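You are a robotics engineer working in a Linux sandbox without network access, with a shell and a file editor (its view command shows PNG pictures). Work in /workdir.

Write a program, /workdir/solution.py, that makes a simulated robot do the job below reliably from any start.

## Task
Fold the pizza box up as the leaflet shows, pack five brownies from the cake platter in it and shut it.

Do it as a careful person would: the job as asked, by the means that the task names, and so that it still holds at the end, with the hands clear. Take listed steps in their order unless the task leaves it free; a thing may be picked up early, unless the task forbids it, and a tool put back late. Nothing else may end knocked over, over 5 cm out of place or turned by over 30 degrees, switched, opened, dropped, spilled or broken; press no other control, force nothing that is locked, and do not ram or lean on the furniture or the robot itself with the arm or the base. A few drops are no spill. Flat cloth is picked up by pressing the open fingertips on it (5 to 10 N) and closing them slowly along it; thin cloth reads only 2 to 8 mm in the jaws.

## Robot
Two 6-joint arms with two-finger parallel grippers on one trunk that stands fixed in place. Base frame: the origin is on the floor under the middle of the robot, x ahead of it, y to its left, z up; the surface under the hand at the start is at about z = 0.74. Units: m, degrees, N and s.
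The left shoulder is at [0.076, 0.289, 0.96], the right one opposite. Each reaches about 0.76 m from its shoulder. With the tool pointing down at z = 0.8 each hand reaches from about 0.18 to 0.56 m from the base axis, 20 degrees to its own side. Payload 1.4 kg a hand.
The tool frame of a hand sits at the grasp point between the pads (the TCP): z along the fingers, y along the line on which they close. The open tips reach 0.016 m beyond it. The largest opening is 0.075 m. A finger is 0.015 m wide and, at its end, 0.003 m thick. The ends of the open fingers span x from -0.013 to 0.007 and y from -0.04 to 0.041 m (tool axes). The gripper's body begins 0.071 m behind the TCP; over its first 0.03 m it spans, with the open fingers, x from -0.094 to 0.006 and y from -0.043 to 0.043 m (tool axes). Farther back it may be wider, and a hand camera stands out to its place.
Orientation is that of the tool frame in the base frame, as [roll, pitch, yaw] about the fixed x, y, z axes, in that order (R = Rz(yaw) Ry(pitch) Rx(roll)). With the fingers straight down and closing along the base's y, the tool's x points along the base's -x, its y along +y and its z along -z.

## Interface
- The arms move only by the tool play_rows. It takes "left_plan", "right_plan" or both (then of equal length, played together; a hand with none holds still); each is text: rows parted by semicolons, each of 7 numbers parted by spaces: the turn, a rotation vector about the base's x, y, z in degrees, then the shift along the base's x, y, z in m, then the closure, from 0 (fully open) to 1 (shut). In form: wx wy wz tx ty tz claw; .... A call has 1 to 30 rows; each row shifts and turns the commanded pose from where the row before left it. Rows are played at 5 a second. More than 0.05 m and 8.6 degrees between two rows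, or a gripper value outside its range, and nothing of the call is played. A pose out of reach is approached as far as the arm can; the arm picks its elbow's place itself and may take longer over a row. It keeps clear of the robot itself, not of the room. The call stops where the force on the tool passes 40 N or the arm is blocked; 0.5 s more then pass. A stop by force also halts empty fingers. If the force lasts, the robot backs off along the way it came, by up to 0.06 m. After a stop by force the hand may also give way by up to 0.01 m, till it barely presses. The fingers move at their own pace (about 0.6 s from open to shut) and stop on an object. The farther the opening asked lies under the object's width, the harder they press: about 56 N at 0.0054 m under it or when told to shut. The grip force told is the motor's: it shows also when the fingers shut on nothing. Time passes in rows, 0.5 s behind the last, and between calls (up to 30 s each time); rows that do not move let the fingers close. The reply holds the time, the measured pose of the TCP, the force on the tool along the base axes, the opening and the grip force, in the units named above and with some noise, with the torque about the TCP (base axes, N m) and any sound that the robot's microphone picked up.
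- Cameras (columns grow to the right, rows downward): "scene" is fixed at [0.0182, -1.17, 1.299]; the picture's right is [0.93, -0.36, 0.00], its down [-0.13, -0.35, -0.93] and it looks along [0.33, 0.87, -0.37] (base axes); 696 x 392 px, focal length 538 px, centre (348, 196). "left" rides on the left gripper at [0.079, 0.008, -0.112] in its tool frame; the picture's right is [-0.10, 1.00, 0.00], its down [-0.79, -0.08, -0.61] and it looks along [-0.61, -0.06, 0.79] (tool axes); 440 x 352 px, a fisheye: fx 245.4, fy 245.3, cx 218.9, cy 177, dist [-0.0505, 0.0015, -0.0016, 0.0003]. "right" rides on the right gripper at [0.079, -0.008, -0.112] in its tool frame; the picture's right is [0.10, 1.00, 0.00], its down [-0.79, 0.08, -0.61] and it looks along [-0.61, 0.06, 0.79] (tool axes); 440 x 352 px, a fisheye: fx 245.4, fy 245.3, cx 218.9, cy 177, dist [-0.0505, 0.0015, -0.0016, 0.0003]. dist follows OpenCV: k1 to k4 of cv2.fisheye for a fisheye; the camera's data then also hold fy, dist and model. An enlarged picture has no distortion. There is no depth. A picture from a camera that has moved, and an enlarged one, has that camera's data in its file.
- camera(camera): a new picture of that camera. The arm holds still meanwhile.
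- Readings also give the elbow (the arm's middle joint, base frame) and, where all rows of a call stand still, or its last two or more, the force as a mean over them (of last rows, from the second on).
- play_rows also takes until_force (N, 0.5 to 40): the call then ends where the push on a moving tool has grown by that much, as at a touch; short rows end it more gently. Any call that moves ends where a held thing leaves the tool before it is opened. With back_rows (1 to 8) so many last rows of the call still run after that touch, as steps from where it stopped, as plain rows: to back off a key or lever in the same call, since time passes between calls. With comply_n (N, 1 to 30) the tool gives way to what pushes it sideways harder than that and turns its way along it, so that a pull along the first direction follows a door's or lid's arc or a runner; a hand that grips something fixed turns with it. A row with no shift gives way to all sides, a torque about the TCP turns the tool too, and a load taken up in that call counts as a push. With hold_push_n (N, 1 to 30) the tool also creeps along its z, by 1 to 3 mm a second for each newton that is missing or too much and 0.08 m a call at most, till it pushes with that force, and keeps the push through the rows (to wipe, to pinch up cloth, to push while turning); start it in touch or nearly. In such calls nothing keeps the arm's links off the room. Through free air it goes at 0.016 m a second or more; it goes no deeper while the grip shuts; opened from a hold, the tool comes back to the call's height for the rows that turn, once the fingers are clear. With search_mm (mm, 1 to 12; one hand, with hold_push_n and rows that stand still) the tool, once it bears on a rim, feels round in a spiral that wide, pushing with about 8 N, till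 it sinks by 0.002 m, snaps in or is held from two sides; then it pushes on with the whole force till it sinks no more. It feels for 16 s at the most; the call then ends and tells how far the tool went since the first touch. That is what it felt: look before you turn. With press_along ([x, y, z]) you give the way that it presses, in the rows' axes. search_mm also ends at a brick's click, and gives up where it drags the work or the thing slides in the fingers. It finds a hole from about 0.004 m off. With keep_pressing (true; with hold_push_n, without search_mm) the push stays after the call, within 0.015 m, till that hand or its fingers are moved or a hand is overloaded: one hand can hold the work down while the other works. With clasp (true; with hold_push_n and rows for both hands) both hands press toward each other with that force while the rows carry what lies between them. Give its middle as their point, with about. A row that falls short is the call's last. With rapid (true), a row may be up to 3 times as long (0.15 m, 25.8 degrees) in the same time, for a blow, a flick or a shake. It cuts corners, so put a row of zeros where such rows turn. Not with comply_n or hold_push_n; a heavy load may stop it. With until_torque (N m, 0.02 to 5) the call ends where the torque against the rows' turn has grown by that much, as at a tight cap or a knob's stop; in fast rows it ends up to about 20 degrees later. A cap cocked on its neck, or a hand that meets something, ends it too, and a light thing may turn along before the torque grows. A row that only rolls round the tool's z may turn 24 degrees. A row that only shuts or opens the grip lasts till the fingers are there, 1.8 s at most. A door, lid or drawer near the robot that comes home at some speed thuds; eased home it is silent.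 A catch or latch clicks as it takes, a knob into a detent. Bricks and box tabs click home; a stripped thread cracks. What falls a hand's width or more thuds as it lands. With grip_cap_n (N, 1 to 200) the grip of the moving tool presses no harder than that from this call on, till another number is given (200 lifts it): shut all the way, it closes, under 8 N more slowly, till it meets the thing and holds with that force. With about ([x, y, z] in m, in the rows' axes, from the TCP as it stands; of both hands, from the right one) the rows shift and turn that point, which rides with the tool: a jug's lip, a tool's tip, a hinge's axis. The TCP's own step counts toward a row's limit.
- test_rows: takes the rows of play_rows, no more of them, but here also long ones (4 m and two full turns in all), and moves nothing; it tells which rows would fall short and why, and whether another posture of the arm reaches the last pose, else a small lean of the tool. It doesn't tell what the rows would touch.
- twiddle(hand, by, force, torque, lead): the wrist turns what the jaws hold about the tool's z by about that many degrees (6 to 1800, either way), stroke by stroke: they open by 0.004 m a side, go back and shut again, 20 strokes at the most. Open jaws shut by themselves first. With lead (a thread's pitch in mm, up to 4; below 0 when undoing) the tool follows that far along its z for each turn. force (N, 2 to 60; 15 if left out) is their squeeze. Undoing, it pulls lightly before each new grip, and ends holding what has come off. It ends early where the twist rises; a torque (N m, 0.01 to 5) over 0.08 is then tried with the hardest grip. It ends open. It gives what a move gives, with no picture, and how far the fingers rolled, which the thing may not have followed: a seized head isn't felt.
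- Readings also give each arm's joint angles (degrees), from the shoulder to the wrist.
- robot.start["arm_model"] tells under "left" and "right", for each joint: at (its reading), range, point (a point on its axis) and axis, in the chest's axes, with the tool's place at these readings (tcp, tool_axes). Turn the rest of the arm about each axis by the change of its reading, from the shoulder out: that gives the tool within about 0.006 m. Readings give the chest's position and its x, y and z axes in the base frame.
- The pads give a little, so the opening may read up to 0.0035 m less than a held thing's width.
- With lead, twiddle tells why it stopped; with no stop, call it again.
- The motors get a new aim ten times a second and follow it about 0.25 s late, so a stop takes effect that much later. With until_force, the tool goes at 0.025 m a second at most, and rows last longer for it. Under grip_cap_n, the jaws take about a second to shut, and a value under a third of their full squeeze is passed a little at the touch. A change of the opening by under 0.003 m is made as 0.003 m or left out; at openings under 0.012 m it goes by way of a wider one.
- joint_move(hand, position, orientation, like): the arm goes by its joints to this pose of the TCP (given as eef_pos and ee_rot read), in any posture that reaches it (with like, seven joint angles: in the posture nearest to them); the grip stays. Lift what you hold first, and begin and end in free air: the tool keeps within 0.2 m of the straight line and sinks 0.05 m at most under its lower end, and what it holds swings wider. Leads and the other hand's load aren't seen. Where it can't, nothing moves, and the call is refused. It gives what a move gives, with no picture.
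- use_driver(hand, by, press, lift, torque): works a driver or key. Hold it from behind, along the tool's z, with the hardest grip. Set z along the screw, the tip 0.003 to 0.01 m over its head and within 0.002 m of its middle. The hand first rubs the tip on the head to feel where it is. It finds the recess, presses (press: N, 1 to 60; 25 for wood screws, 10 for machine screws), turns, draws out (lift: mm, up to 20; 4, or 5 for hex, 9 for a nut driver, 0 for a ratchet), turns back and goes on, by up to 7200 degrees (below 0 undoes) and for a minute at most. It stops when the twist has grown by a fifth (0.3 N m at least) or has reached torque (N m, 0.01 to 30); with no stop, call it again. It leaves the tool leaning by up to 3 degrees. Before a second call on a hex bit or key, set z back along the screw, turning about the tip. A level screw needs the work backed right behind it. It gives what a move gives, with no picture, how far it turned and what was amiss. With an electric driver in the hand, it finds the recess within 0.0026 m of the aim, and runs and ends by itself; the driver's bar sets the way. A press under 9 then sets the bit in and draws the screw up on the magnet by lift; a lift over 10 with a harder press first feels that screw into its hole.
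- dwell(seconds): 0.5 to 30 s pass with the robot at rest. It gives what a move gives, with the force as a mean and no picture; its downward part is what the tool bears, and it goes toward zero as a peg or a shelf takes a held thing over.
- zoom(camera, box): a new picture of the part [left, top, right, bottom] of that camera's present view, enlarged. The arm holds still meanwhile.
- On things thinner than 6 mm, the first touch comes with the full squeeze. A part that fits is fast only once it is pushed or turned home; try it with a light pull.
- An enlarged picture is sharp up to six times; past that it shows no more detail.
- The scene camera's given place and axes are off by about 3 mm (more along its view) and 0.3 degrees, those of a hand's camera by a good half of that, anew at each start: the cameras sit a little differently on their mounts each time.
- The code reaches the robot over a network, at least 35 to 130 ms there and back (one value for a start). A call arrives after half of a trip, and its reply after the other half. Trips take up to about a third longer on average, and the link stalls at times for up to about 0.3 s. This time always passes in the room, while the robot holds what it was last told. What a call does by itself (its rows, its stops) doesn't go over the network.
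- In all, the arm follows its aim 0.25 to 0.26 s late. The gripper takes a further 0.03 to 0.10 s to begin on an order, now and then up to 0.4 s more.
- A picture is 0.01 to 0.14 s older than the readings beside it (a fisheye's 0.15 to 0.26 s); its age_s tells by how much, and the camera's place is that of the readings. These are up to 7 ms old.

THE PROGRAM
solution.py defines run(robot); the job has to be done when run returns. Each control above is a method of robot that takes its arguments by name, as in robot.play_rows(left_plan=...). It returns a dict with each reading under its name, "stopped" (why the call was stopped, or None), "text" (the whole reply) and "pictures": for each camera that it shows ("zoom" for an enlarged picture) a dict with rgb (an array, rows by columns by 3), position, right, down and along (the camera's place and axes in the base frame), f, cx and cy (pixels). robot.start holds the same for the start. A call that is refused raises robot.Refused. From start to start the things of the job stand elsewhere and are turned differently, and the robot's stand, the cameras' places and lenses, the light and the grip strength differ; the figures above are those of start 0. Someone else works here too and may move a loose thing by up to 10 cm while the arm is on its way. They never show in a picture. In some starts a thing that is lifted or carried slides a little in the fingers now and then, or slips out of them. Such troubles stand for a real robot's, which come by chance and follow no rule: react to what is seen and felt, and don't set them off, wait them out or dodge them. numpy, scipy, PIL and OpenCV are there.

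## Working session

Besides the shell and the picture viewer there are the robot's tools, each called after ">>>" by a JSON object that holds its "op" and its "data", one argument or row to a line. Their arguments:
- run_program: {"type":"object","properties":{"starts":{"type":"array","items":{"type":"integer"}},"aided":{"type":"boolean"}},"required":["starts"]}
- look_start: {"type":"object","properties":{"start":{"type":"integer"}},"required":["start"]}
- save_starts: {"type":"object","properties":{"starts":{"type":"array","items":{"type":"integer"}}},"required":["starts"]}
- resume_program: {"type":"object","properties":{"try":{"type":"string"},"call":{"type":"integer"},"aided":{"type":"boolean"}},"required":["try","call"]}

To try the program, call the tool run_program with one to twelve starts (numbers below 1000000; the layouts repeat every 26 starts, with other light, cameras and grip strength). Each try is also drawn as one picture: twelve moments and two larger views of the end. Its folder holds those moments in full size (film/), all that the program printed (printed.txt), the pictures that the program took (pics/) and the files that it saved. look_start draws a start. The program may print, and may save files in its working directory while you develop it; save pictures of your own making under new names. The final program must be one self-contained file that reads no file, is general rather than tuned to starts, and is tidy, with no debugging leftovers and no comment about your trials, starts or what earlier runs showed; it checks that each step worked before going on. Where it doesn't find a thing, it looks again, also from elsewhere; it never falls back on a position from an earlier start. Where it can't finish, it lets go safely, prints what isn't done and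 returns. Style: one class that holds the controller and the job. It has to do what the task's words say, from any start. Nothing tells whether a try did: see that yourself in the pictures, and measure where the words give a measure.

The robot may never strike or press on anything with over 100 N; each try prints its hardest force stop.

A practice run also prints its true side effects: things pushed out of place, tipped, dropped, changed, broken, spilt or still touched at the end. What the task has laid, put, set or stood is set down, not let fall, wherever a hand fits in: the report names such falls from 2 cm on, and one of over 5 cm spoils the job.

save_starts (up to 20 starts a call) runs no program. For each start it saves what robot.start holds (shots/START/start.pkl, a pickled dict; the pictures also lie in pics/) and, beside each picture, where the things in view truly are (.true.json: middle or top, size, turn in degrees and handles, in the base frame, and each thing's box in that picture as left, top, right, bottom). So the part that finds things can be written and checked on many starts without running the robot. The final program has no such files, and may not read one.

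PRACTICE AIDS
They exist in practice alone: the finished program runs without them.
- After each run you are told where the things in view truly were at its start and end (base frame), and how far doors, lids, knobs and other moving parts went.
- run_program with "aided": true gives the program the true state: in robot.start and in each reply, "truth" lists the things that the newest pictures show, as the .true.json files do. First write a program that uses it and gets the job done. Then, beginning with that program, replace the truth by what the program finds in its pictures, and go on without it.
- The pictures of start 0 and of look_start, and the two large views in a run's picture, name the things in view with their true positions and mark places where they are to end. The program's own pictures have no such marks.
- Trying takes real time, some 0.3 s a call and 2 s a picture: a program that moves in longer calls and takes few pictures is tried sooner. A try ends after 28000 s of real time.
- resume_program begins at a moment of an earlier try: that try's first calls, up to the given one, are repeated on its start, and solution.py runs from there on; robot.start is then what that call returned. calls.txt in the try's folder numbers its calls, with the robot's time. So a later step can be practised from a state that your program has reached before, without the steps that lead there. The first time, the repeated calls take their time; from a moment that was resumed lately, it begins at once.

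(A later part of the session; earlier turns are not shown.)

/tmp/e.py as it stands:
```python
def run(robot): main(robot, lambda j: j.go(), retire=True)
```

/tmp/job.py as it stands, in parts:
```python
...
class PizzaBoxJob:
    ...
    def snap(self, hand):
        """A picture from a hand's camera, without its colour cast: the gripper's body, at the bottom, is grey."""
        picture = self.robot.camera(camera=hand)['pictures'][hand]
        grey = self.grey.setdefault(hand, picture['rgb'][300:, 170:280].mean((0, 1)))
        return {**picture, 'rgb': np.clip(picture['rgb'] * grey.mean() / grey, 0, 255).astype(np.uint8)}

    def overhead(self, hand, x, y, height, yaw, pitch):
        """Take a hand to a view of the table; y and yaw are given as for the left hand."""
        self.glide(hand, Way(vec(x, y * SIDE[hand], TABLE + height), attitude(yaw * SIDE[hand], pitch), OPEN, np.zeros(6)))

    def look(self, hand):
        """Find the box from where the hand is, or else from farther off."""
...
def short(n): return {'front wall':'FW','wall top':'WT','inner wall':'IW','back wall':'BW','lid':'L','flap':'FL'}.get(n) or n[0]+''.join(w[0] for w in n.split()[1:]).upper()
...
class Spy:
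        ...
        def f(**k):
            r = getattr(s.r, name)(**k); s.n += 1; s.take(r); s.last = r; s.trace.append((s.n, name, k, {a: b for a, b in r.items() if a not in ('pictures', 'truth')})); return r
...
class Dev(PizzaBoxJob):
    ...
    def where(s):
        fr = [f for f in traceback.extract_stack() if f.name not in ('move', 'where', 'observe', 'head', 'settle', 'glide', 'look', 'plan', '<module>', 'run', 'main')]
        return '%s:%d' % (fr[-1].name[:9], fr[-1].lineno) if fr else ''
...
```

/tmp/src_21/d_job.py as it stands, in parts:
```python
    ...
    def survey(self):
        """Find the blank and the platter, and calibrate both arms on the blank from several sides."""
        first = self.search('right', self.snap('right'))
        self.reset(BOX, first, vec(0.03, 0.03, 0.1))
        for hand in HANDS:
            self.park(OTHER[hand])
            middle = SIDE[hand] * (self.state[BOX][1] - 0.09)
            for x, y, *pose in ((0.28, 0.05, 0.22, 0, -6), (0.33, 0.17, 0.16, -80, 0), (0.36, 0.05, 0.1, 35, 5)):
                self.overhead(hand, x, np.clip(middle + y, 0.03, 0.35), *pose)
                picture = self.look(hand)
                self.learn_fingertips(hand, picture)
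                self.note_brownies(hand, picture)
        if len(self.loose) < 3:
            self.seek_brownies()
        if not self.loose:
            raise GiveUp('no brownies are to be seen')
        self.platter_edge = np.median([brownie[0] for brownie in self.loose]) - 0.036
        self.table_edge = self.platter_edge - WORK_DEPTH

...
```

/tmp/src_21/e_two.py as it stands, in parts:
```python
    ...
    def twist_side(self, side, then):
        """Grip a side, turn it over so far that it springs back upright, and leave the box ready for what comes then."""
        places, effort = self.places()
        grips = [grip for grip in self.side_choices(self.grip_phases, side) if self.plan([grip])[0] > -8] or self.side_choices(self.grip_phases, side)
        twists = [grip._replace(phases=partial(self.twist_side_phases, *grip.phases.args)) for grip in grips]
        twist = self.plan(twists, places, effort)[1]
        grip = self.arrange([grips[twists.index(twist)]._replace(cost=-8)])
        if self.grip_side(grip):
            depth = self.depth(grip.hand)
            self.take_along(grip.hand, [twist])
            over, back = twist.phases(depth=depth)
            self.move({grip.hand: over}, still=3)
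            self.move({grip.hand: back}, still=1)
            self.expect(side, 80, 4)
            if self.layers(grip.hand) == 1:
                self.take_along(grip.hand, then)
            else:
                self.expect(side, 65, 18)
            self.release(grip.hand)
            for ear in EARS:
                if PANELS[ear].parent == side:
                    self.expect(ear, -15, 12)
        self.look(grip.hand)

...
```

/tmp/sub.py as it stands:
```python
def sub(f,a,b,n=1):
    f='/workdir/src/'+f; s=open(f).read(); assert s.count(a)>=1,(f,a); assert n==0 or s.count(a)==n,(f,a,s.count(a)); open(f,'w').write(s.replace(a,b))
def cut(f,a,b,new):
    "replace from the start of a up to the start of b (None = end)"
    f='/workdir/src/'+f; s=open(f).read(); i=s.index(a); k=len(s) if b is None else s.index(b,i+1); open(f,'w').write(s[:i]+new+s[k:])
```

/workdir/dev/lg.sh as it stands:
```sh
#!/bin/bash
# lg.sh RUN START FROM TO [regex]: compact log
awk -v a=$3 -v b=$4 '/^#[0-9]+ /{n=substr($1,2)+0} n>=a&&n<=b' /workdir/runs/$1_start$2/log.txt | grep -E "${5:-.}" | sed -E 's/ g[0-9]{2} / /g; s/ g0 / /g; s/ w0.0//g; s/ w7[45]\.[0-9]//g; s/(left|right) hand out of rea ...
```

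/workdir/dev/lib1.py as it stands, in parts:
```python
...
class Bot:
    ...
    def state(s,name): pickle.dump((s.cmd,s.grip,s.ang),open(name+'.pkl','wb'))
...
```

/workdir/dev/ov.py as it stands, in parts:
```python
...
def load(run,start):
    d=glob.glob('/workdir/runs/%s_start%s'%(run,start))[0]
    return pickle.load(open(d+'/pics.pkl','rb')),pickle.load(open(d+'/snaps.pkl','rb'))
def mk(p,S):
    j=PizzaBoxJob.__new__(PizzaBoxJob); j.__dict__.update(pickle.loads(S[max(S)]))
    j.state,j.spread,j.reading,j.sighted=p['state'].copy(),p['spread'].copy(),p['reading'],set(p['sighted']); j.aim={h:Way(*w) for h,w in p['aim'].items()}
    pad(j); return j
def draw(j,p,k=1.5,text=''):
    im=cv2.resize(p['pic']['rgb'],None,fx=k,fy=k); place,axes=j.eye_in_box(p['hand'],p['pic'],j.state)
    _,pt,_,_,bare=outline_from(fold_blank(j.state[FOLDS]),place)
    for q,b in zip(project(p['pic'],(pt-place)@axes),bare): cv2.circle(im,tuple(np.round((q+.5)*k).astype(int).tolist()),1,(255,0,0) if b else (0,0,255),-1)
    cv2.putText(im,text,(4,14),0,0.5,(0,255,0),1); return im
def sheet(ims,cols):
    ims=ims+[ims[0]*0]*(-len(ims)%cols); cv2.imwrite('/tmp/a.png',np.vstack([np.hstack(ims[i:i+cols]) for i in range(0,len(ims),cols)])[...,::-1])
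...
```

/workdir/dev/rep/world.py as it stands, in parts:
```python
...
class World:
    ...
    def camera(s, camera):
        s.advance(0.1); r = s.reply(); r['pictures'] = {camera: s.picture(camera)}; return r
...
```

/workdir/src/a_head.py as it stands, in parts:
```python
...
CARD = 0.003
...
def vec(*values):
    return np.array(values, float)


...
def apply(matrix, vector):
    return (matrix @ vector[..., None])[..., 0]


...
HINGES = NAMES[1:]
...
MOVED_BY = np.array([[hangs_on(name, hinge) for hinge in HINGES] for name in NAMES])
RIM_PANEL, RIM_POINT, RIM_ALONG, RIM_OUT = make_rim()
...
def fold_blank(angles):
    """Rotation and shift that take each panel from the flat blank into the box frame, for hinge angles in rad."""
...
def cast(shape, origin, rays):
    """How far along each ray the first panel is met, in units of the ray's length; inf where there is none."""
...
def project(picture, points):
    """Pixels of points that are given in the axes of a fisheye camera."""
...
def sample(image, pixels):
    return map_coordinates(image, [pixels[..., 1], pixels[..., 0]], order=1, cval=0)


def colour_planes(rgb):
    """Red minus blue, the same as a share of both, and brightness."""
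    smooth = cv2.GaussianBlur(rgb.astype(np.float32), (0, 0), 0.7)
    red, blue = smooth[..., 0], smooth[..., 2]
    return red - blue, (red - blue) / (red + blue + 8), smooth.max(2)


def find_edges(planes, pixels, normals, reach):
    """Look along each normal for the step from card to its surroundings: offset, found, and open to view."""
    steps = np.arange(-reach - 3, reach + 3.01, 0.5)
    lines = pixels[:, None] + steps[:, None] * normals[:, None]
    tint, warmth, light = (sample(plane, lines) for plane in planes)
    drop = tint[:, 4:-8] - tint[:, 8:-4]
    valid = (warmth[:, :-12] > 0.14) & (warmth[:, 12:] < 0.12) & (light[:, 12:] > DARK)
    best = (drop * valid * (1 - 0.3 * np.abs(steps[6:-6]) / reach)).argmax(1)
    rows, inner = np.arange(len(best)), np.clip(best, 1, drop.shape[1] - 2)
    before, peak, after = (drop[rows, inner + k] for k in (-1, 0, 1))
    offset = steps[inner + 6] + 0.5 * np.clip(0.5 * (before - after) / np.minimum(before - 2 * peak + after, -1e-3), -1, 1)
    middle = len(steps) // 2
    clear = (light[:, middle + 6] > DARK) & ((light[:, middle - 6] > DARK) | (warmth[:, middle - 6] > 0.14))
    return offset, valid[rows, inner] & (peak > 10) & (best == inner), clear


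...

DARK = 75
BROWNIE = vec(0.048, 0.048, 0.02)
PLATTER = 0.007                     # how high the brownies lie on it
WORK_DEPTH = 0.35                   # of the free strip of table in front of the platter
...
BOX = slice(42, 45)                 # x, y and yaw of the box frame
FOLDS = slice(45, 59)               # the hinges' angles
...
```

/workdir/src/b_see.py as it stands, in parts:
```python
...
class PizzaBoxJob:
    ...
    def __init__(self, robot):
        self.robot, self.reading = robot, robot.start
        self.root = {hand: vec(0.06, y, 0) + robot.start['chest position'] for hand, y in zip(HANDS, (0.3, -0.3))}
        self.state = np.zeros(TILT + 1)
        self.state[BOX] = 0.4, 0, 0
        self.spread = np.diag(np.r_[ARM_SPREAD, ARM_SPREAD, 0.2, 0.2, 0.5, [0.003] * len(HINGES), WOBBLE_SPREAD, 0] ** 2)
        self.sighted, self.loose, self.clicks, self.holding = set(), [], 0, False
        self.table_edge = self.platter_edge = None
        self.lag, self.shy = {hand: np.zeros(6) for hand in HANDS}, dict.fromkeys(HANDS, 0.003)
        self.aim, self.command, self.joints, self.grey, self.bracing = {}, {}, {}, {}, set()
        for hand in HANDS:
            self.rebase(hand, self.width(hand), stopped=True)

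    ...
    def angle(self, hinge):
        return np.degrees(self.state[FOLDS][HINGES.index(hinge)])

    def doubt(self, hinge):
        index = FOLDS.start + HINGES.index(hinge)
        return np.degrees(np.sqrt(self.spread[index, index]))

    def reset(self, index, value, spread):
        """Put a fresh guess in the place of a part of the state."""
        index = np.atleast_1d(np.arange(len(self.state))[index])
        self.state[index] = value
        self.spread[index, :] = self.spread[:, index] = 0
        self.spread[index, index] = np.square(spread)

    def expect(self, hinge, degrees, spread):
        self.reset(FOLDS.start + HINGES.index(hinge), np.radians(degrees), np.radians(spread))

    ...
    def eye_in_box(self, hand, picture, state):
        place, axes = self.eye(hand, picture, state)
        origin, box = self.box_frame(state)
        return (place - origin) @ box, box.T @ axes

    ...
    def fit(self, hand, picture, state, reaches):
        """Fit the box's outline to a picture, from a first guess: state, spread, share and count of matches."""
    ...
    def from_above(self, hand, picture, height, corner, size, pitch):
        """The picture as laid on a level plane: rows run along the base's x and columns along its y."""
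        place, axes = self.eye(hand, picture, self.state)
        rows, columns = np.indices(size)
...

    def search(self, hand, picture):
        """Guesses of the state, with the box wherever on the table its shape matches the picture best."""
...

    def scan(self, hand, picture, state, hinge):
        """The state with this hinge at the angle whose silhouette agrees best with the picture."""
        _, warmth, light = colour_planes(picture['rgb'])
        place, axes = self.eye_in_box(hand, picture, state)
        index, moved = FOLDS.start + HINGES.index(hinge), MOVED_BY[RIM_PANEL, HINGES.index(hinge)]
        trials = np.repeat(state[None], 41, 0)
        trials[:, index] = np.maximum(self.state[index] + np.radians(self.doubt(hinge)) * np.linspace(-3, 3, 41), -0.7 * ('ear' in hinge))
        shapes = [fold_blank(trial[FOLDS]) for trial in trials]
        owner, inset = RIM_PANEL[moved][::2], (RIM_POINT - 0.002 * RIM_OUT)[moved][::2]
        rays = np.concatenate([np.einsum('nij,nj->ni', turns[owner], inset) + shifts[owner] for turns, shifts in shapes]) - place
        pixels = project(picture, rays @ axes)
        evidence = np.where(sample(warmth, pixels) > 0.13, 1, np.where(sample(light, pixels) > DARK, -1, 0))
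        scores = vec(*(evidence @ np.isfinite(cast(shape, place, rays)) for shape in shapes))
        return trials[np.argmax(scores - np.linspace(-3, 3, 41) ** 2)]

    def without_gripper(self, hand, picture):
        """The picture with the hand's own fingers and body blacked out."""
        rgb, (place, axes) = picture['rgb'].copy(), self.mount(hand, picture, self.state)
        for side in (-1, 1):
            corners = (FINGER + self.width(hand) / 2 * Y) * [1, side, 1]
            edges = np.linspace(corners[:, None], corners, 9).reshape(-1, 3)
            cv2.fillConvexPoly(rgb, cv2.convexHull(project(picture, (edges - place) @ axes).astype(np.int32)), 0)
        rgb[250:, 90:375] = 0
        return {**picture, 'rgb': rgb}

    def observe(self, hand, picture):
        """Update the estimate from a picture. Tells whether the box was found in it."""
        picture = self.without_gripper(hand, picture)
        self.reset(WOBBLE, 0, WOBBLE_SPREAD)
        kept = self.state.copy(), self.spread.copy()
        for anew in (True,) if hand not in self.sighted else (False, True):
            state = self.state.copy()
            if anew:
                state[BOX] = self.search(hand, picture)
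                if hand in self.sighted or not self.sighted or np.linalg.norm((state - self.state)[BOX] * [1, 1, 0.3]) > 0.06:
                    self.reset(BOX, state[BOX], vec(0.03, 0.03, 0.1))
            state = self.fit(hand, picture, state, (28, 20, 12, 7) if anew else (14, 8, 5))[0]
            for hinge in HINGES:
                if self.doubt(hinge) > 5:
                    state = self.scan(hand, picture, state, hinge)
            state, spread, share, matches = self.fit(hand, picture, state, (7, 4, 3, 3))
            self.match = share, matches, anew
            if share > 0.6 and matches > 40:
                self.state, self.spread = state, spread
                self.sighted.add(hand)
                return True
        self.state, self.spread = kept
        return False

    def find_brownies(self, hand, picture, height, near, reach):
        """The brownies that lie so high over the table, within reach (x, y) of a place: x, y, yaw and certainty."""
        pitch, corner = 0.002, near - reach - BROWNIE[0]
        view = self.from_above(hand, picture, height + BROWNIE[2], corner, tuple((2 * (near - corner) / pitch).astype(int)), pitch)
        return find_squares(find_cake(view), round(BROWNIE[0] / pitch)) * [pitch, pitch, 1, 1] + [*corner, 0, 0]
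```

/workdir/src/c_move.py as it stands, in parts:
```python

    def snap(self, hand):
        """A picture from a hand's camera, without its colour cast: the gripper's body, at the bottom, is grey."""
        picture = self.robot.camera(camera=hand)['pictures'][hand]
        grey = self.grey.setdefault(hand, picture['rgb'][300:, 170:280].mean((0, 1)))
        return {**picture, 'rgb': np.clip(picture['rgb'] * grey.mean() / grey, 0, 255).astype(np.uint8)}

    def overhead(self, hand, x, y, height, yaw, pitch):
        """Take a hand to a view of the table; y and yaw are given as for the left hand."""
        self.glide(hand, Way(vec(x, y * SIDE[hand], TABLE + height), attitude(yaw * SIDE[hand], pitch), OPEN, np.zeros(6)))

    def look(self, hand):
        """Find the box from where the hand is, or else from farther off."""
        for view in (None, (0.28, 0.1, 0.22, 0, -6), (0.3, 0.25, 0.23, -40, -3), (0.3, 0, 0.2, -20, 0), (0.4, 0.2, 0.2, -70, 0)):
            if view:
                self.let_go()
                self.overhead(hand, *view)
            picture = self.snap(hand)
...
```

View /tmp/a.png

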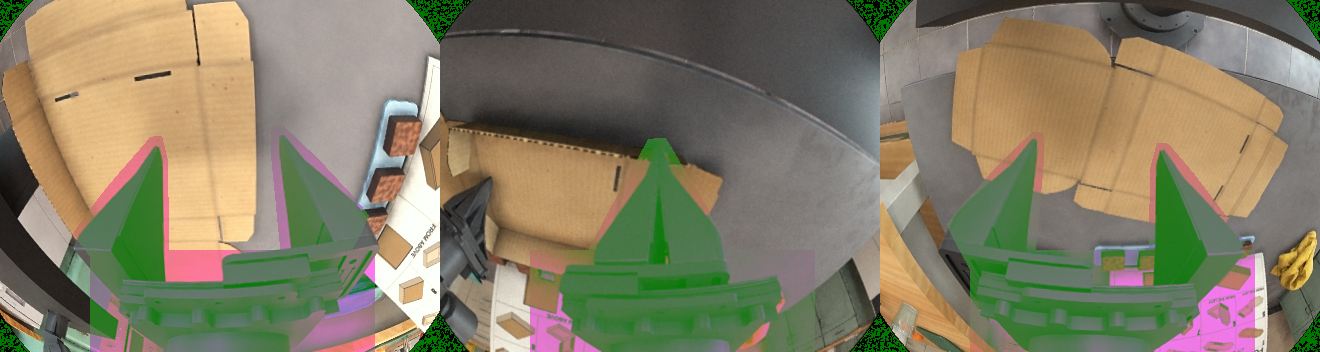

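```bash
cd /workdir; cat > /tmp/p1.py <<'E'
exec(open('/tmp/sub.py').read())
cut('b_see.py','    def snap(self, hand):','    def overhead(','''    def snap(self, hand):
        """A picture from a hand's camera, without its colour cast: the gripper's body, at the bottom, is grey."""
        picture = self.robot.camera(camera=hand)['pictures'][hand]
        grey = picture['rgb'][300:, 170:280].mean((0, 1))
        gain = self.gain.setdefault(hand, grey.mean() / grey)
        return {**picture, 'rgb': np.clip(picture['rgb'] * gain, 0, 255).astype(np.uint8)}

    def balance(self, hand, picture):
        """Set the colours of a hand's camera so that the flat blank has the usual colour of card."""
        view = self.from_above(hand, picture, CARD, self.state[BOX][:2] - (0.09, 0.25), (36, 70), 0.005)
        _, warmth, light = colour_planes(view)
        card = view[(warmth > 0.17) & (light > 1.5 * DARK)]
        if len(card) > 300:
            self.gain[hand] *= CARD_COLOUR / np.median(card, 0)

''')
sub('b_see.py','self.joints, self.grey,','self.joints, self.gain,')
sub('a_head.py','DARK = 75\n','DARK = 75\nCARD_COLOUR = vec(220, 181, 127)\n')
sub('d_job.py','''                picture = self.look(hand)
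                self.learn''','''                if hand not in self.sighted:
                    self.balance(hand, self.snap(hand))
                picture = self.look(hand)
                self.learn''')
E
python3 /tmp/p1.py; dev/mk.sh /tmp/e.py; cat > dev/vev.py <<'E'
# vev.py RUN... : re-run observe on all logged pictures; prints failures and errors
import sys,os; sys.path.insert(0,'/workdir/dev')
from ov import *
from multiprocessing import Pool
def balanced(run,st):
    P,S=load(run,st); G={}
    for p in P:
        h=p['hand']
        if h not in G:
            j=mk(p,S); j.gain={h:np.ones(3)}
            if int(run)<63: j.balance(h,p['pic'])
            G[h]=j.gain[h]
        p['pic']={**p['pic'],'rgb':np.clip(p['pic']['rgb']*G[h],0,255).astype(np.uint8)}
    return P,S
def one(a):
    run,st=a; P,S=balanced(run,st); R=[]
    for p in P:
        j=mk(p,S); pr={n:j.angle(n) for n in HINGES}; d0={n:j.doubt(n) for n in HINGES}; ok=j.observe(p['hand'],p['pic'])
        e=j.state[BOX]*[1e3,1e3,57.3]-p['box']*[1e3,1e3,1]
        R.append(dict(id='%s/%s/%d'%(run,st,p['n']),ok=ok,m=j.match,e=e,A={n:(j.angle(n),p['ang'].get(n,0),j.doubt(n),pr[n],d0[n]) for n in HINGES}))
    return R
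if __name__=='__main__':
    jobs=[tuple(re.findall(r'(\d+)_start(\d+)',d)[0]) for r in sys.argv[1:] for d in sorted(glob.glob('/workdir/runs/%s_start*'%r if '_' not in r else '/workdir/runs/'+r)) if os.path.exists(d+'/pics.pkl')]
    RR=Pool(2).map(one,jobs,1); pickle.dump(RR,open('/tmp/vev.pkl','wb'))
    R=[r for x in RR for r in x]; print(len(R),'looks, fails',sum(not r['ok'] for r in R),'anew ok',sum(r['ok'] and r['m'][2] for r in R))
    print(' '.join('%s:%.2f,%d'%(r['id'],*r['m'][:2]) for r in R if not r['ok']))
    for x in RR:
        E=np.array([r['e'] for r in x if r['ok']])
        if len(E):
            for r in x:
                if r['ok'] and np.abs((r['e']-np.median(E,0))*[1,1,3]).max()>12: print('POS',r['id'],r['e']-np.median(E,0),end='; ')
E
time python3 dev/vev.py 060 062
```

```text
Traceback (most recent call last):
  File "/tmp/p1.py", line 2, in <module>
    cut('b_see.py','    def snap(self, hand):','    def overhead(','''    def snap(self, hand):
    ~~~^^^^^^^^^^^^^^^^^^^^^^^^^^^^^^^^^^^^^^^^^^^^^^^^^^^^^^^^^^^^^^^^^^^^^^^^^^^^^^^^^^^^^^^^
  File "<string>", line 5, in cut
ValueError: substring not found
multiprocessing.pool.RemoteTraceback: 
"""
Traceback (most recent call last):
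  File "/workdir/dev/vev.py", line 16, in one
    run,st=a; P,S=balanced(run,st); R=[]
                  ~~~~~~~~^^^^^^^^
  File "/workdir/dev/vev.py", line 11, in balanced
    if int(run)<63: j.balance(h,p['pic'])
                    ^^^^^^^^^
AttributeError: 'PizzaBoxJob' object has no attribute 'balance'
"""

The above exception was the direct cause of the following exception:

Traceback (most recent call last):
  File "/workdir/dev/vev.py", line 24, in <module>
    RR=Pool(2).map(one,jobs,1); pickle.dump(RR,open('/tmp/vev.pkl','wb'))
AttributeError: 'PizzaBoxJob' object has no attribute 'balance'

real	0m1.024s
user	0m0.571s
sys	0m0.135s
```

```bash
cd /workdir; sed -i "s/^cut('b_see.py'/cut('c_move.py'/" /tmp/p1.py; python3 /tmp/p1.py; dev/mk.sh /tmp/e.py; time python3 dev/vev.py 060 062; tail -n 4 /tmp/evo19.log
```

```text
506 looks, fails 37 anew ok 45
060/12/136:0.54,34 060/12/190:0.44,40 060/13/146:0.00,0 060/13/148:0.00,0 060/13/150:0.46,16 060/13/152:0.00,0 060/13/154:0.00,0 060/18/111:0.56,64 060/18/113:0.19,50 060/18/163:0.75,33 060/19/115:0.49,23 060/19/128:0.38,63 060/19/159:0.44,73 060/19/161:0.51,131 060/19/165:0.32,48 060/19/167:0.57,131 060/19/205:0.21,20 060/21/134:0.75,39 060/5/85:0.60,48 060/5/97:0.52,60 060/5/213:0.51,40 060/7/231:0.58,173 060/7/235:0.24,30 060/7/237:0.49,114 060/7/239:0.23,23 060/7/241:0.42,110 060/7/243:0.43,42 060/8/105:0.10,9 060/8/107:0.56,173 060/8/186:0.67,40 060/8/189:0.33,18 060/8/218:0.56,93 060/8/220:0.47,85 060/8/222:0.60,165 060/8/225:0.49,104 060/8/248:0.36,49 060/8/250:0.53,159
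POS 060/12/4 [19.3  4.4  4.3]; POS 060/12/6 [17.  10.   2.6]; POS 060/12/8 [16.1  8.4  0.9]; POS 060/13/4 [ -0.6 -16.5  -0.6]; POS 060/18/4 [ -8.7 -13.8   1.1]; POS 060/21/4 [ -8.1 -17.3  -3.1]; POS 060/21/175 [ -3.2 -12.   -0.1]; POS 060/23/10 [-12.8   0.   -0. ]; POS 062/13/4 [  0.1 -20.4  -0.8]; POS 062/13/8 [ -2.4 -12.   -0.5]; POS 062/21/4 [ -9.2 -16.6  -3.2]; POS 062/23/10 [-12.7  -0.   -0. ]; POS 062/7/4 [  0.8 -12.2  -0.6]; 3 282s [0.6 0.7 0.8 2.  0.3]
4 353s [0.6 0.7 1.  1.9 0.3]
5 432s [0.6 0.7 1.1 2.3 0.3]
6 510s [0.6 0.7 0.8 2.3 0.2]
real	2m26.909s
user	2m31.292s
sys	0m0.166s
```

```bash
cd /workdir; cat > dev/v3.py <<'E'
# v3.py run/start/n ... : prior overlay (or posterior with a trailing +)
import sys; sys.path.insert(0,'/workdir/dev')
from vev import *
ims=[]
for a in sys.argv[1:]:
    run,st,n=a.rstrip('+').split('/'); P,S=balanced(run,st); p=min(P,key=lambda p:abs(p['n']-int(n))); j=mk(p,S)
    if a[-1]=='+': j.observe(p['hand'],p['pic'])
    print(a,(j.state[BOX]*[1e3,1e3,57.3]-p['box']*[1e3,1e3,1]).round(),' '.join('%s~%.0f(%.0f)±%.0f' % (short(n), j.angle(n), p['ang'].get(n, 0), j.doubt(n)) for n in HINGES if abs(j.angle(n)-p['ang'].get(n, 0)) > 4))
    ims.append(draw(j,p,1.15,a))
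sheet(ims,3)
E
python3 dev/v3.py 060/18/111 060/19/115 060/19/128 060/5/85 060/8/105 060/8/186
```

```text
060/18/111 [-28.  19.   1.] fFE~-15(-7)±12 fBE~-15(-7)±12 nFE~-10(-3)±2 nBE~-15(-4)±1
060/19/115 [3. 1. 1.] WT~1(9)±2 IW~10(0)±3
060/19/128 [3. 4. 1.] WT~1(9)±2 IW~10(0)±3 nS~66(74)±1
060/5/85 [21.  1. -3.] fS~33(40)±12 nFE~-14(-3)±2 nBE~-13(-3)±1
060/8/105 [-17.  -4.  -1.] nS~80(68)±4 nFE~-15(-1)±12 nBE~-15(1)±12
060/8/186 [-8. -2. -0.] WT~1(9)±2 IW~8(1)±3 fFE~72(67)±3
```

View /tmp/a.png

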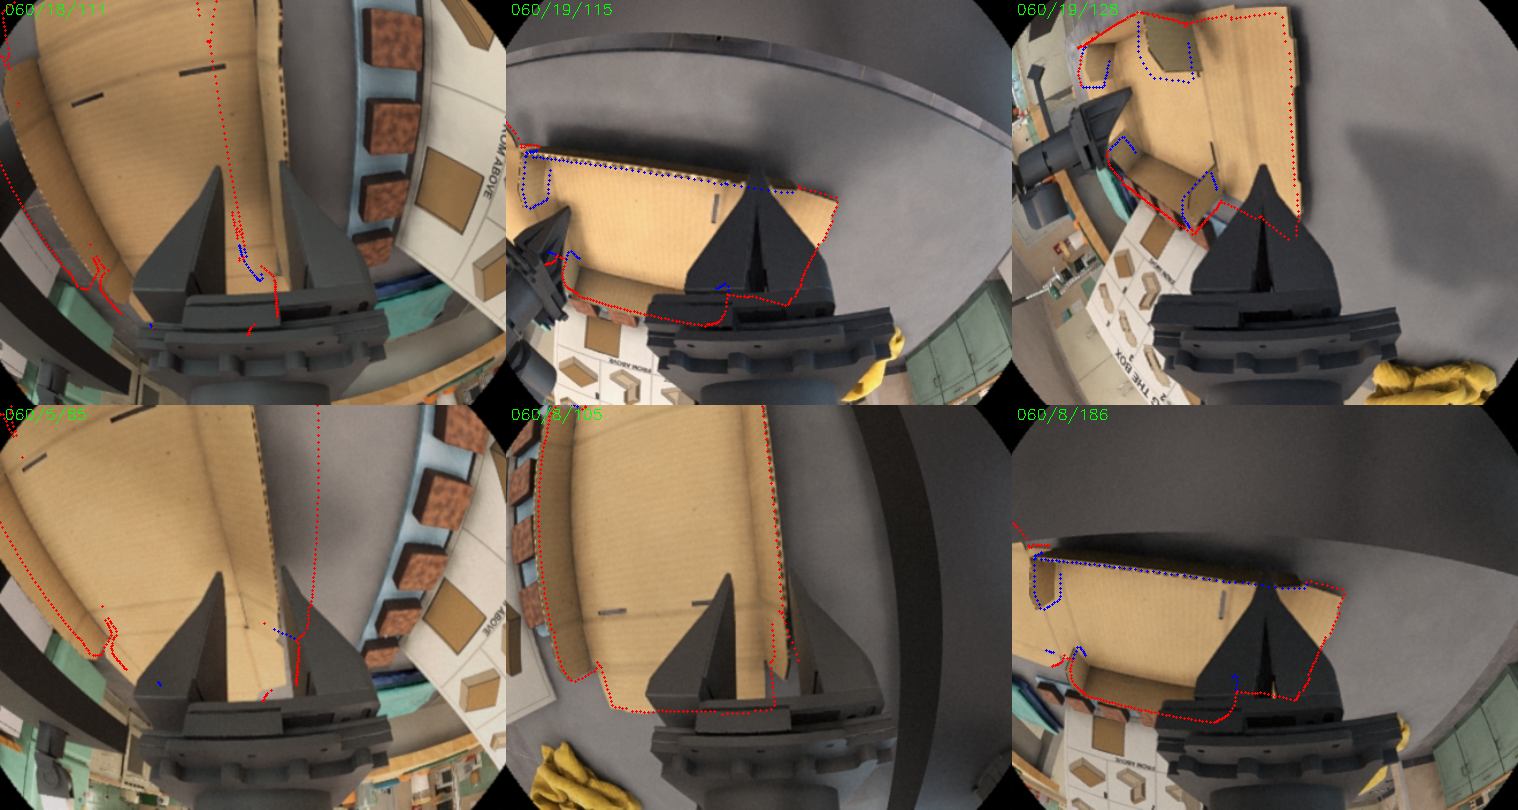

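```bash
cd /workdir; cat >> dev/vev.py <<'E'
    print()
    import collections; B=collections.defaultdict(list)
    for r in R:
        if r['ok']:
            for n,(e,t,d,pr,d0) in r['A'].items():
                if d0>5 and d<5: B[short(n)].append((e-t,r['id'],t,pr))
    for n,v in B.items(): print(n,len(v),'med %.1f'%np.median([x[0] for x in v]),' '.join('%s:%.0f(%.0f)'%(x[1][1:],x[0]+x[2],x[2]) for x in v if abs(x[0])>12))
E
python3 - <<'E'
exec(open('/tmp/sub.py').read())
sub('a_head.py','(light[:, 12:] > DARK)\n','(light[:, 12:] > BLACK)\n')
sub('a_head.py','DARK = 75\n','BLACK, DARK = 22, 60\n')
sub('b_see.py','if share > 0.6 and matches > 40:','if share > 0.6 and matches > (60 if anew else 25):')
sub('c_move.py','(light > 1.5 * DARK)','(light > 2 * DARK)')
E
dev/mk.sh /tmp/e.py;  python3 dev/vev.py 060 062 | cut -c1-900
```

```text
506 looks, fails 30 anew ok 42
060/12/136:0.54,35 060/12/190:0.44,40 060/13/146:0.00,0 060/13/148:0.00,0 060/13/150:0.46,16 060/13/152:0.00,0 060/13/154:0.00,0 060/18/113:0.21,54 060/19/115:0.53,34 060/19/128:0.51,97 060/19/159:0.43,71 060/19/161:0.55,161 060/19/165:0.28,46 060/19/205:0.26,23 060/23/8:0.95,59 060/5/97:0.56,74 060/7/229:0.44,68 060/7/231:0.58,174 060/7/235:0.38,48 060/7/237:0.49,114 060/7/239:0.24,24 060/7/241:0.42,110 060/7/243:0.39,37 060/8/4:0.55,139 060/8/220:0.47,92 060/8/225:0.55,146 060/8/248:0.40,69 060/8/250:0.58,189 062/23/8:0.97,60 062/8/4:0.56,142
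POS 060/12/4 [19.1  4.5  4.3]; POS 060/12/6 [16.9  9.9  2.6]; POS 060/12/8 [15.9  8.4  0.9]; POS 060/13/4 [ -0.3 -17.   -0.5]; POS 060/18/4 [ -8.6 -13.8   1.2]; POS 060/18/111 [ 15.  -12.8  -1.3]; POS 060/21/4 [ -8.2 -17.4  -3.1]; POS 060/23/12 [12.8 -0.   0. ]; POS 062/13/4 [ -0.1 -20.   -0.8]; POS 062/21/4 [ -9.4 -16.5  -3.2]; 
fS 33 med 2.6 60/13/74:38(9) 60/13/103:41(17) 60/13/116:43(21)
fFE 17 med 3.9 
nS 13 med -2.0 
nFE 27 med -6.1 60/18/175:7(29) 60/18/177:14(29) 60/21/175:56(96) 60/21/177:59(96) 60/3/204:51(78) 60/3/206:36(78) 60/5/153:8(65) 60/5/213:48(72) 60/5/215:38(72) 60/8/193:6(67) 60/8/218:53(67)
IW 31 med 2.1 
fBE 15 med 2.3 60/7/202:101(88)
FW 21 med -2.2 60/19/163:74(-0) 60/7/233:75(3) 60/8/218:73(-0) 60/8/252:72(0)
nBE 13 med -6.6 60/13/48:-15(-1) 60/21/40:-15(-3) 60/8/109:-19(1)
WT 11 med 9.4 60/18/239:26(39) 60/21/209:42(12) 60/3/242:48(34) 60/5/187:21(38) 60/5/215:47(20)
```

```bash
cd /workdir; W=200 dev/lg.sh 060 18 163 178; python3 dev/v3.py 060/18/167 060/18/175 060/5/153 060/8/193 060/7/202 060/21/175
```

```text
#163 arrange SEE l FAIL 0.20 19 anew est 401,-5,0.2 WT~2(12)±2 IW~11(1)±3 fS~70(69)±1 fFE~69(65)±1 fBE~90(87)±3 nS~67(68)±3 nFE~-5(-3)±1 nBE~82(86)±20
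#164 let_go |r -13,-82,102 F-1,-0,-1 
#165 park |r -101,-445,224 F-1,0,-0 
#166 overhead |l -120,107,207 F-1,1,-1 
#167 arrange SEE l ok 0.75 183 est 402,-4,-0.1 WT~2(12)±2 IW~11(1)±3 fS~70(69)±1 fFE~68(65)±1 fBE~90(87)±3 nS~67(68)±1 nFE~-4(-3)±1 nBE~85(86)±19
#168 brace |r -14,-77,23 F-0,-0,0 
#169 brace B405,-16,-1.0 fS=70 |r -13,-77,5 F-0,1,23 
#170 brace SEE l ok 0.72 173 est 403,-4,-0.1 WT~2(12)±2 IW~10(1)±3 fS~71(70)±1 fFE~69(65)±1 fBE~90(87)±4 nS~66(68)±1 nFE~-3(-3)±1 nBE~87(86)±18
#171 fold_ear |l -154,119,57 F-0,0,-1 
#172 fold_ear |l -156,117,53 F0,-1,1 
#173 fold_ear nFE=29 nS=77 |l -69,73,48 F-1,1,-0 
#174 fold_ear |l -64,134,125 F0,0,-0 
#175 fold_ear SEE l ok 0.64 144 est 405,-4,0.3 WT~2(12)±2 IW~11(1)±3 fS~72(70)±2 fFE~68(65)±2 fBE~90(87)±3 nS~72(77)±1 nFE~62(29)±20 nBE~90(86)±18
MARK stage4 #175 nFE=29 nS=77 nBE=86 WT=12 fFE=65 fS=70 fBE=87
PLAN arrange s12 - l
#176 arrange |l -6,223,64 F-1,-0,1 
#177 arrange SEE l ok 0.74 128 est 403,-6,0.1 WT~2(12)±2 IW~11(1)±2 fS~73(70)±1 fFE~68(65)±2 fBE~90(87)±3 nS~74(77)±1 nFE~14(29)±1 nBE~87(86)±18
#178 roll |l -6,220,15 F-0,1,1 
060/18/167 [-3. 11.  1.] WT~2(12)±2 IW~11(1)±3
060/18/175 [-2. 12.  1.] WT~2(12)±2 IW~10(1)±3 nS~66(77)±2 nFE~62(29)±20
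060/5/153 [-11.  -5.  -0.] WT~2(10)±2 IW~16(7)±3
060/8/193 [-7. -1. -1.] WT~1(9)±2 IW~9(1)±4 fFE~72(67)±4 nS~71(77)±3 nFE~62(67)±20
060/7/202 [-1.  9.  1.] WT~2(13)±2 IW~13(2)±4 fBE~93(88)±5 nS~68(72)±2 nBE~79(87)±13
060/21/175 [-13.  -1.   0.] FW~45(61)±14 WT~40(5)±10 IW~30(45)±22 fFE~71(96)±3 nFE~54(96)±19 nBE~72(86)±12
```

View /tmp/a.png

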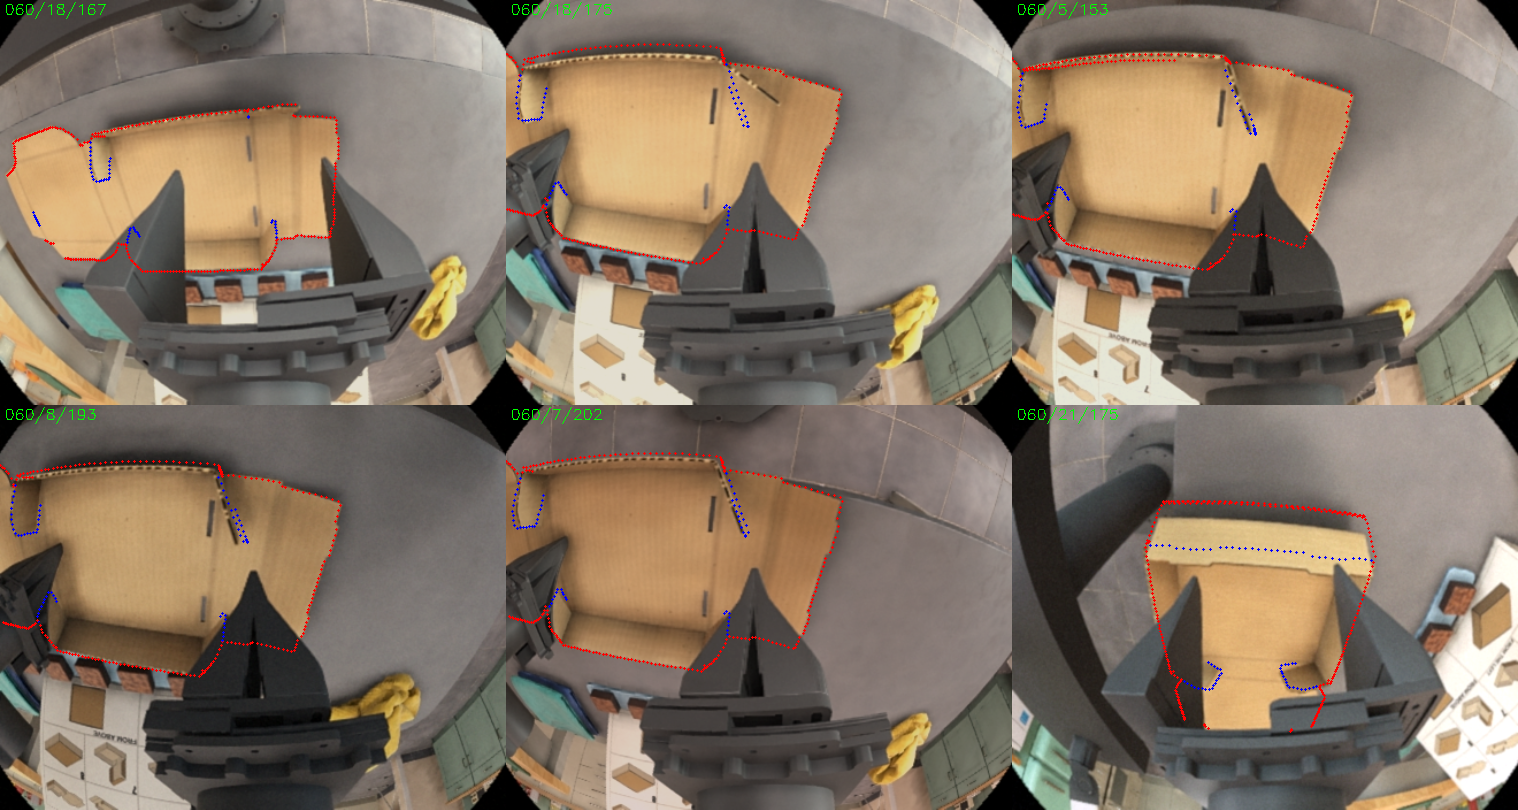

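```bash
cd /workdir; python3 - <<'E'
exec(open('/tmp/sub.py').read())
cut('b_see.py','    def scan(self','    def without_gripper','''    def scan(self, hand, picture, state, hinge):
        """Try all the angles that a hinge may have: the one whose silhouette and edges agree best with the picture,
        and how sure that is."""
        _, warmth, light = colour_planes(picture['rgb'])
        contrast = cv2.morphologyEx(np.log(light + 20), cv2.MORPH_GRADIENT, np.ones((4, 4)))
        edginess = (np.minimum(contrast / 0.25, 1) - 0.45) * (cv2.erode(light, np.ones((9, 9))) > 1)
        place, axes = self.eye_in_box(hand, picture, state)
        number, steps = HINGES.index(hinge), np.linspace(-3, 3, 61)
        angles = np.clip(self.angle(hinge) + self.doubt(hinge) * steps, -40 * ('ear' in hinge), 178)
        shapes = [fold_blank(np.where(np.arange(len(HINGES)) == number, angle, state[FOLDS])) for angle in np.radians(angles)]
        moved = MOVED_BY[RIM_PANEL, number]
        owner = RIM_PANEL[moved]
        edges, insets = ([apply(turns[owner], points[moved]) + shifts[owner] - place for turns, shifts in shapes]
                         for points in (RIM_POINT, RIM_POINT - 0.002 * RIM_OUT))
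        rays = np.concatenate(insets)[::3]
        pixels = project(picture, rays @ axes)
        evidence = np.where(sample(warmth, pixels) > 0.13, 1, np.where(sample(light, pixels) > DARK, -1, 0))
        scores = vec(*(evidence @ np.isfinite(cast(shape, place, rays)) / 2
                       + 2 * sample(edginess, project(picture, edge @ axes)) @ (cast(shape, place, edge) > 0.96)
                       for shape, edge in zip(shapes, edges))) - steps ** 2
        best = angles[scores.argmax()]
        return best, np.sqrt(np.average((angles - best) ** 2, weights=np.exp((scores - scores.max()) / 2)) + 9)

''')
cut('b_see.py','''        kept = self.state.copy(), self.spread.copy()
        for anew''','    def find_brownies','''        kept = self.state, self.spread
        for anew in (True,) if hand not in self.sighted else (False, True):
            self.state, self.spread, state = (part.copy() for part in (*kept, kept[0]))
            if anew:
                state[BOX] = self.search(hand, picture)
                if hand in self.sighted or not self.sighted or np.linalg.norm((state - self.state)[BOX] * [1, 1, 0.3]) > 0.06:
                    self.reset(BOX, state[BOX], vec(0.03, 0.03, 0.1))
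            state = self.fit(hand, picture, state, (28, 20, 12, 7) if anew else (14, 8, 5))[0]
            for hinge in HINGES:
                if self.doubt(hinge) > 5:
                    self.expect(hinge, *self.scan(hand, picture, state, hinge))
                    state[FOLDS][HINGES.index(hinge)] = np.radians(self.angle(hinge))
            state, spread, share, matches = self.fit(hand, picture, state, (7, 4, 3, 3))
            self.match = share, matches, anew
            if share > (0.6 if anew else 0.5) and matches > (50 if anew else 25):
                self.state, self.spread = state, spread
                self.sighted.add(hand)
                return True
        self.state, self.spread = kept
        return False

''')
E
sed -i 's/if d0>5 and d<5:/if d0>5 and (d<7 or abs(e-pr)>8):/' dev/vev.py
dev/mk.sh /tmp/e.py;  python3 dev/vev.py 060 | cut -c1-700
```

```text
417 looks, fails 18 anew ok 25
060/13/146:0.00,0 060/13/148:0.00,0 060/13/150:0.46,16 060/13/152:0.00,0 060/13/154:0.00,0 060/18/113:0.21,54 060/19/159:0.43,71 060/19/165:0.29,48 060/7/229:0.46,92 060/7/235:0.38,48 060/7/237:0.49,114 060/7/239:0.24,24 060/7/241:0.41,108 060/7/243:0.39,37 060/8/4:0.55,139 060/8/218:0.39,83 060/8/220:0.47,92 060/8/248:0.36,73
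POS 060/12/4 [19.1  4.6  4.3]; POS 060/12/6 [16.9  9.9  2.6]; POS 060/12/8 [15.9  8.5  0.9]; POS 060/13/4 [ -0.3 -17.   -0.6]; POS 060/18/4 [ -8.6 -13.6   1.2]; POS 060/18/111 [ 15.  -12.7  -1.3]; POS 060/21/4 [ -8.2 -17.3  -3.1]; POS 060/23/10 [-12.7  -0.   -0.1]; 
fS 38 med 2.6 60/13/74:35(9) 60/13/89:31(11) 60/13/103:38(17) 60/13/116:41(21)
fFE 20 med 2.8 
fBE 44 med 2.7 60/12/126:102(90) 60/19/205:103(86)
nS 16 med -0.8 
nFE 48 med -0.2 60/19/132:7(64) 60/21/175:69(96) 60/3/204:49(78) 60/3/206:24(78) 60/5/189:10(77) 60/5/192:11(77) 60/5/213:86(72) 60/5/215:44(72) 60/7/233:15(62)
nBE 97 med 0.3 60/12/157:69(85) 60/18/177:145(86) 60/21/147:66(86) 60/21/182:65(86) 60/3/59:-40(-4) 60/3/208:99(87) 60/5/41:-40(-3) 60/5/50:-40(-3) 60/5/52:-40(-3) 60/7/63:21(-1) 60/7/102:-23(-1)
IW 41 med 3.4 60/12/190:117(104) 60/19/161:118(0) 60/19/163:116(0) 60/19/205:127(107) 60/21/177:29(45) 60/21/207:58(90) 60/21/209:67(90) 60/5/215:53(34) 60/7/231:123(3) 60/7/233:123(3) 60/8/250:116(1) 60/8/252:113(1)
FW 25 med -3.7 60/12/190:102(90) 60/19/161:33(-0) 60/19/163:33(-0) 60/19/205:112(90) 60/7/231:33(3) 60/7/233:35(3) 60/8/250:34(0) 60/8/252:33(0)
WT 25 med 8.2 60/19/161:44(20) 60/19/163:84(20) 60/19/205:56(72) 60/19/207:36(72) 60/21/175:18(5) 60/21/177:31(5) 60/21/207:41(12) 60/21/209:38(12) 60/3/242:50(34) 60/5/215:52(20) 60/7/231:41(29) 60/7/233:84(29) 60/8/252:84(34)
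```

```bash
cd /workdir; grep -h "MARK stage2" runs/05[789]_*/log.txt runs/060_*/log.txt | grep -oE "[fn][FB]E=-?[0-9]+" | cut -d= -f2 | sort -n | uniq -c | tr '\n' ' ' | tr -s ' '; echo; grep -h "MARK stage4" runs/05[789]_*/log.txt runs/060_*/log.txt | cut -d' ' -f3- | tail -n 12
python3 - <<'E'
exec(open('/tmp/sub.py').read())
sub('b_see.py','''(cv2.erode(light, np.ones((9, 9))) > 1)''','''(cv2.erode(warmth, np.ones((7, 7))) > 0.1)''')
E
dev/mk.sh /tmp/e.py;  python3 dev/vev.py 060 | cut -c1-500 | tail -n 8 | head -n 5; tail -n 5 /tmp/evo19.log
```

```text
 2 -10 3 -8 7 -7 10 -6 24 -5 23 -4 16 -3 8 -2 
#154 t300 nFE=65 nBE=84 IW=22 fBE=88 nS=78 fFE=68 fS=74
#159 t305 nBE=85 nFE=70 nS=69 WT=3 IW=20 fFE=68 fS=73 fBE=86
#163 t330 nFE=66 nS=76 nBE=86 WT=6 IW=16 fFE=65 fS=70 fBE=86
#170 t317 IW=16 nFE=62 fFE=66 nS=76 fS=76 fBE=87 nBE=85
#152 t291 nBE=85 nS=74 fBE=90 nFE=65 IW=3 WT=14 fS=71 fFE=66
#175 t324 nFE=29 nS=77 nBE=86 WT=12 fFE=65 fS=70 fBE=87
#126 t235 nFE=64 WT=9 nS=74 nBE=84 fFE=68 fBE=86 fS=72
#145 t270 nBE=86 nFE=63 nS=74 IW=13 fFE=68 fS=72 fBE=86
#170 t322 nFE=62 nBE=87 IW=11 WT=5 fBE=87 nS=74 fFE=68 fS=73
#153 t276 nBE=86 nFE=65 nS=76 WT=10 IW=7 fFE=66 fS=72 fBE=87
#202 t390 nFE=62 nS=72 nBE=87 WT=13 IW=2 fFE=65 fS=72 fBE=88
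#193 t345 WT=9 nFE=67 fFE=67 nS=77 fS=77 fBE=87 nBE=84
fFE 20 med 3.1 
fBE 44 med 2.8 60/12/126:102(90) 60/19/205:103(86)
nS 16 med 2.0 60/18/26:25(0)
nFE 51 med -0.5 60/21/175:69(96) 60/3/204:51(78) 60/3/206:34(78) 60/5/187:42(77) 60/5/192:52(77) 60/5/213:28(72) 60/7/231:11(62) 60/7/233:16(62)
nBE 97 med 1.3 60/18/177:145(86) 60/3/59:-40(-4) 60/5/41:21(-3) 60/5/50:16(-3) 60/5/52:17(-3) 60/5/213:73(86) 60/7/63:21(-1) 60/7/204:71(87)
8 822s [0.7 0.8 1.  2.4 0.2]
9 944s [0.5 0.6 1.  2.1 0.3]
10 1035s [0.6 0.7 0.9 2.3 0.3]
11 1219s [0.8 0.9 0.8 2.  0.4]
12 1421s [0.6 0.7 1.2 2.8 0.2]
```

```bash
cd /workdir; sed -i 's/self.expect(ear, -15, 12)/self.expect(ear, -5, 4)/' src/e_two.py; W=130 dev/lg.sh 060 13 50 78 'pinch|SEE' | head -24; python3 dev/v3.py 060/13/61+ 060/13/74+ 060/18/26+
```

```text
#50 arrange SEE l FAIL 0.40 78 anew est 380,39,-0.1 nS~76(76)±1 nFE~-15(-1)±12 nBE~-15(-1)±2
#52 arrange SEE l ok 0.72 265 est 379,37,-0.2 nS~77(76)±1 nFE~2(-1)±1 nBE~-15(-1)±1
#53 pinch |l 114,71,17 w73.0 F-2,1,0 
#54 pinch |l 117,68,14 w73.0 F-2,1,-0 
#55 pinch |l 117,70,15 w73.0 F-1,0,-0 
#56 pinch |l 118,66,-5 w72.8 F3,-1,14 
#57 pinch |l 119,66,-7 w72.4 F-4,-1,20 
#58 pinch B385,39,-1.0 |l 118,66,-7 w64.0 F1,-1,17 
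#59 pinch B382,39,-1.0 fS=9 |l 100,62,12 w48.4 F4,-1,8 
#60 pinch B380,39,0.0 |l 118,69,91 F-3,1,-0 
#61 pinch SEE l FAIL 0.48 77 anew est 379,37,-0.2 fS~12(9)±12 nS~77(76)±2 nFE~2(-1)±1 nBE~-15(-1)±1
#63 pinch SEE l ok 0.75 264 est 375,36,0.5 fS~10(9)±2 nS~78(76)±1 nFE~2(-1)±1 nBE~-15(-1)±1
#65 arrange SEE l FAIL 0.34 60 anew est 375,36,0.5 fS~10(9)±2 nS~78(76)±1 nFE~2(-1)±1 nBE~-15(-1)±1
#67 arrange SEE l ok 0.71 269 est 374,36,0.4 fS~10(9)±1 nS~79(76)±0 nFE~3(-1)±1 nBE~-14(-1)±1
#68 pinch |l 114,71,14 F-2,1,-0 
#69 pinch |l 115,69,-6 F1,-1,12 
#70 pinch |l 116,68,-6 F2,-2,21 
#71 pinch fS=10 |l 114,66,-5 w69.8 F1,-0,18 
#72 pinch B373,38,1.0 fS=9 |l 98,64,13 w51.4 F4,-3,7 
#73 pinch B371,38,1.0 |l 117,69,92 F1,-0,-1 
#74 pinch SEE l FAIL 0.45 72 anew est 374,36,0.4 fS~22(9)±12 nS~79(75)±2 nFE~3(-1)±1 nBE~-14(-1)±1
#76 pinch SEE l ok 0.74 259 est 366,34,1.8 fS~12(9)±2 nS~79(75)±1 nFE~3(-1)±1 nBE~-14(-1)±1
#78 arrange SEE l FAIL 0.40 66 anew est 366,34,1.8 fS~12(9)±2 nS~79(75)±1 nFE~3(-1)±1 nBE~-14(-1)±1
060/13/61+ [-3.  2.  0.] fS~20(9)±3 nBE~-15(-1)±1
060/13/74+ [4. 1. 0.] fS~35(9)±3 nBE~-14(-1)±1
060/18/26+ [-6.  6.  2.] nS~25(0)±3
```

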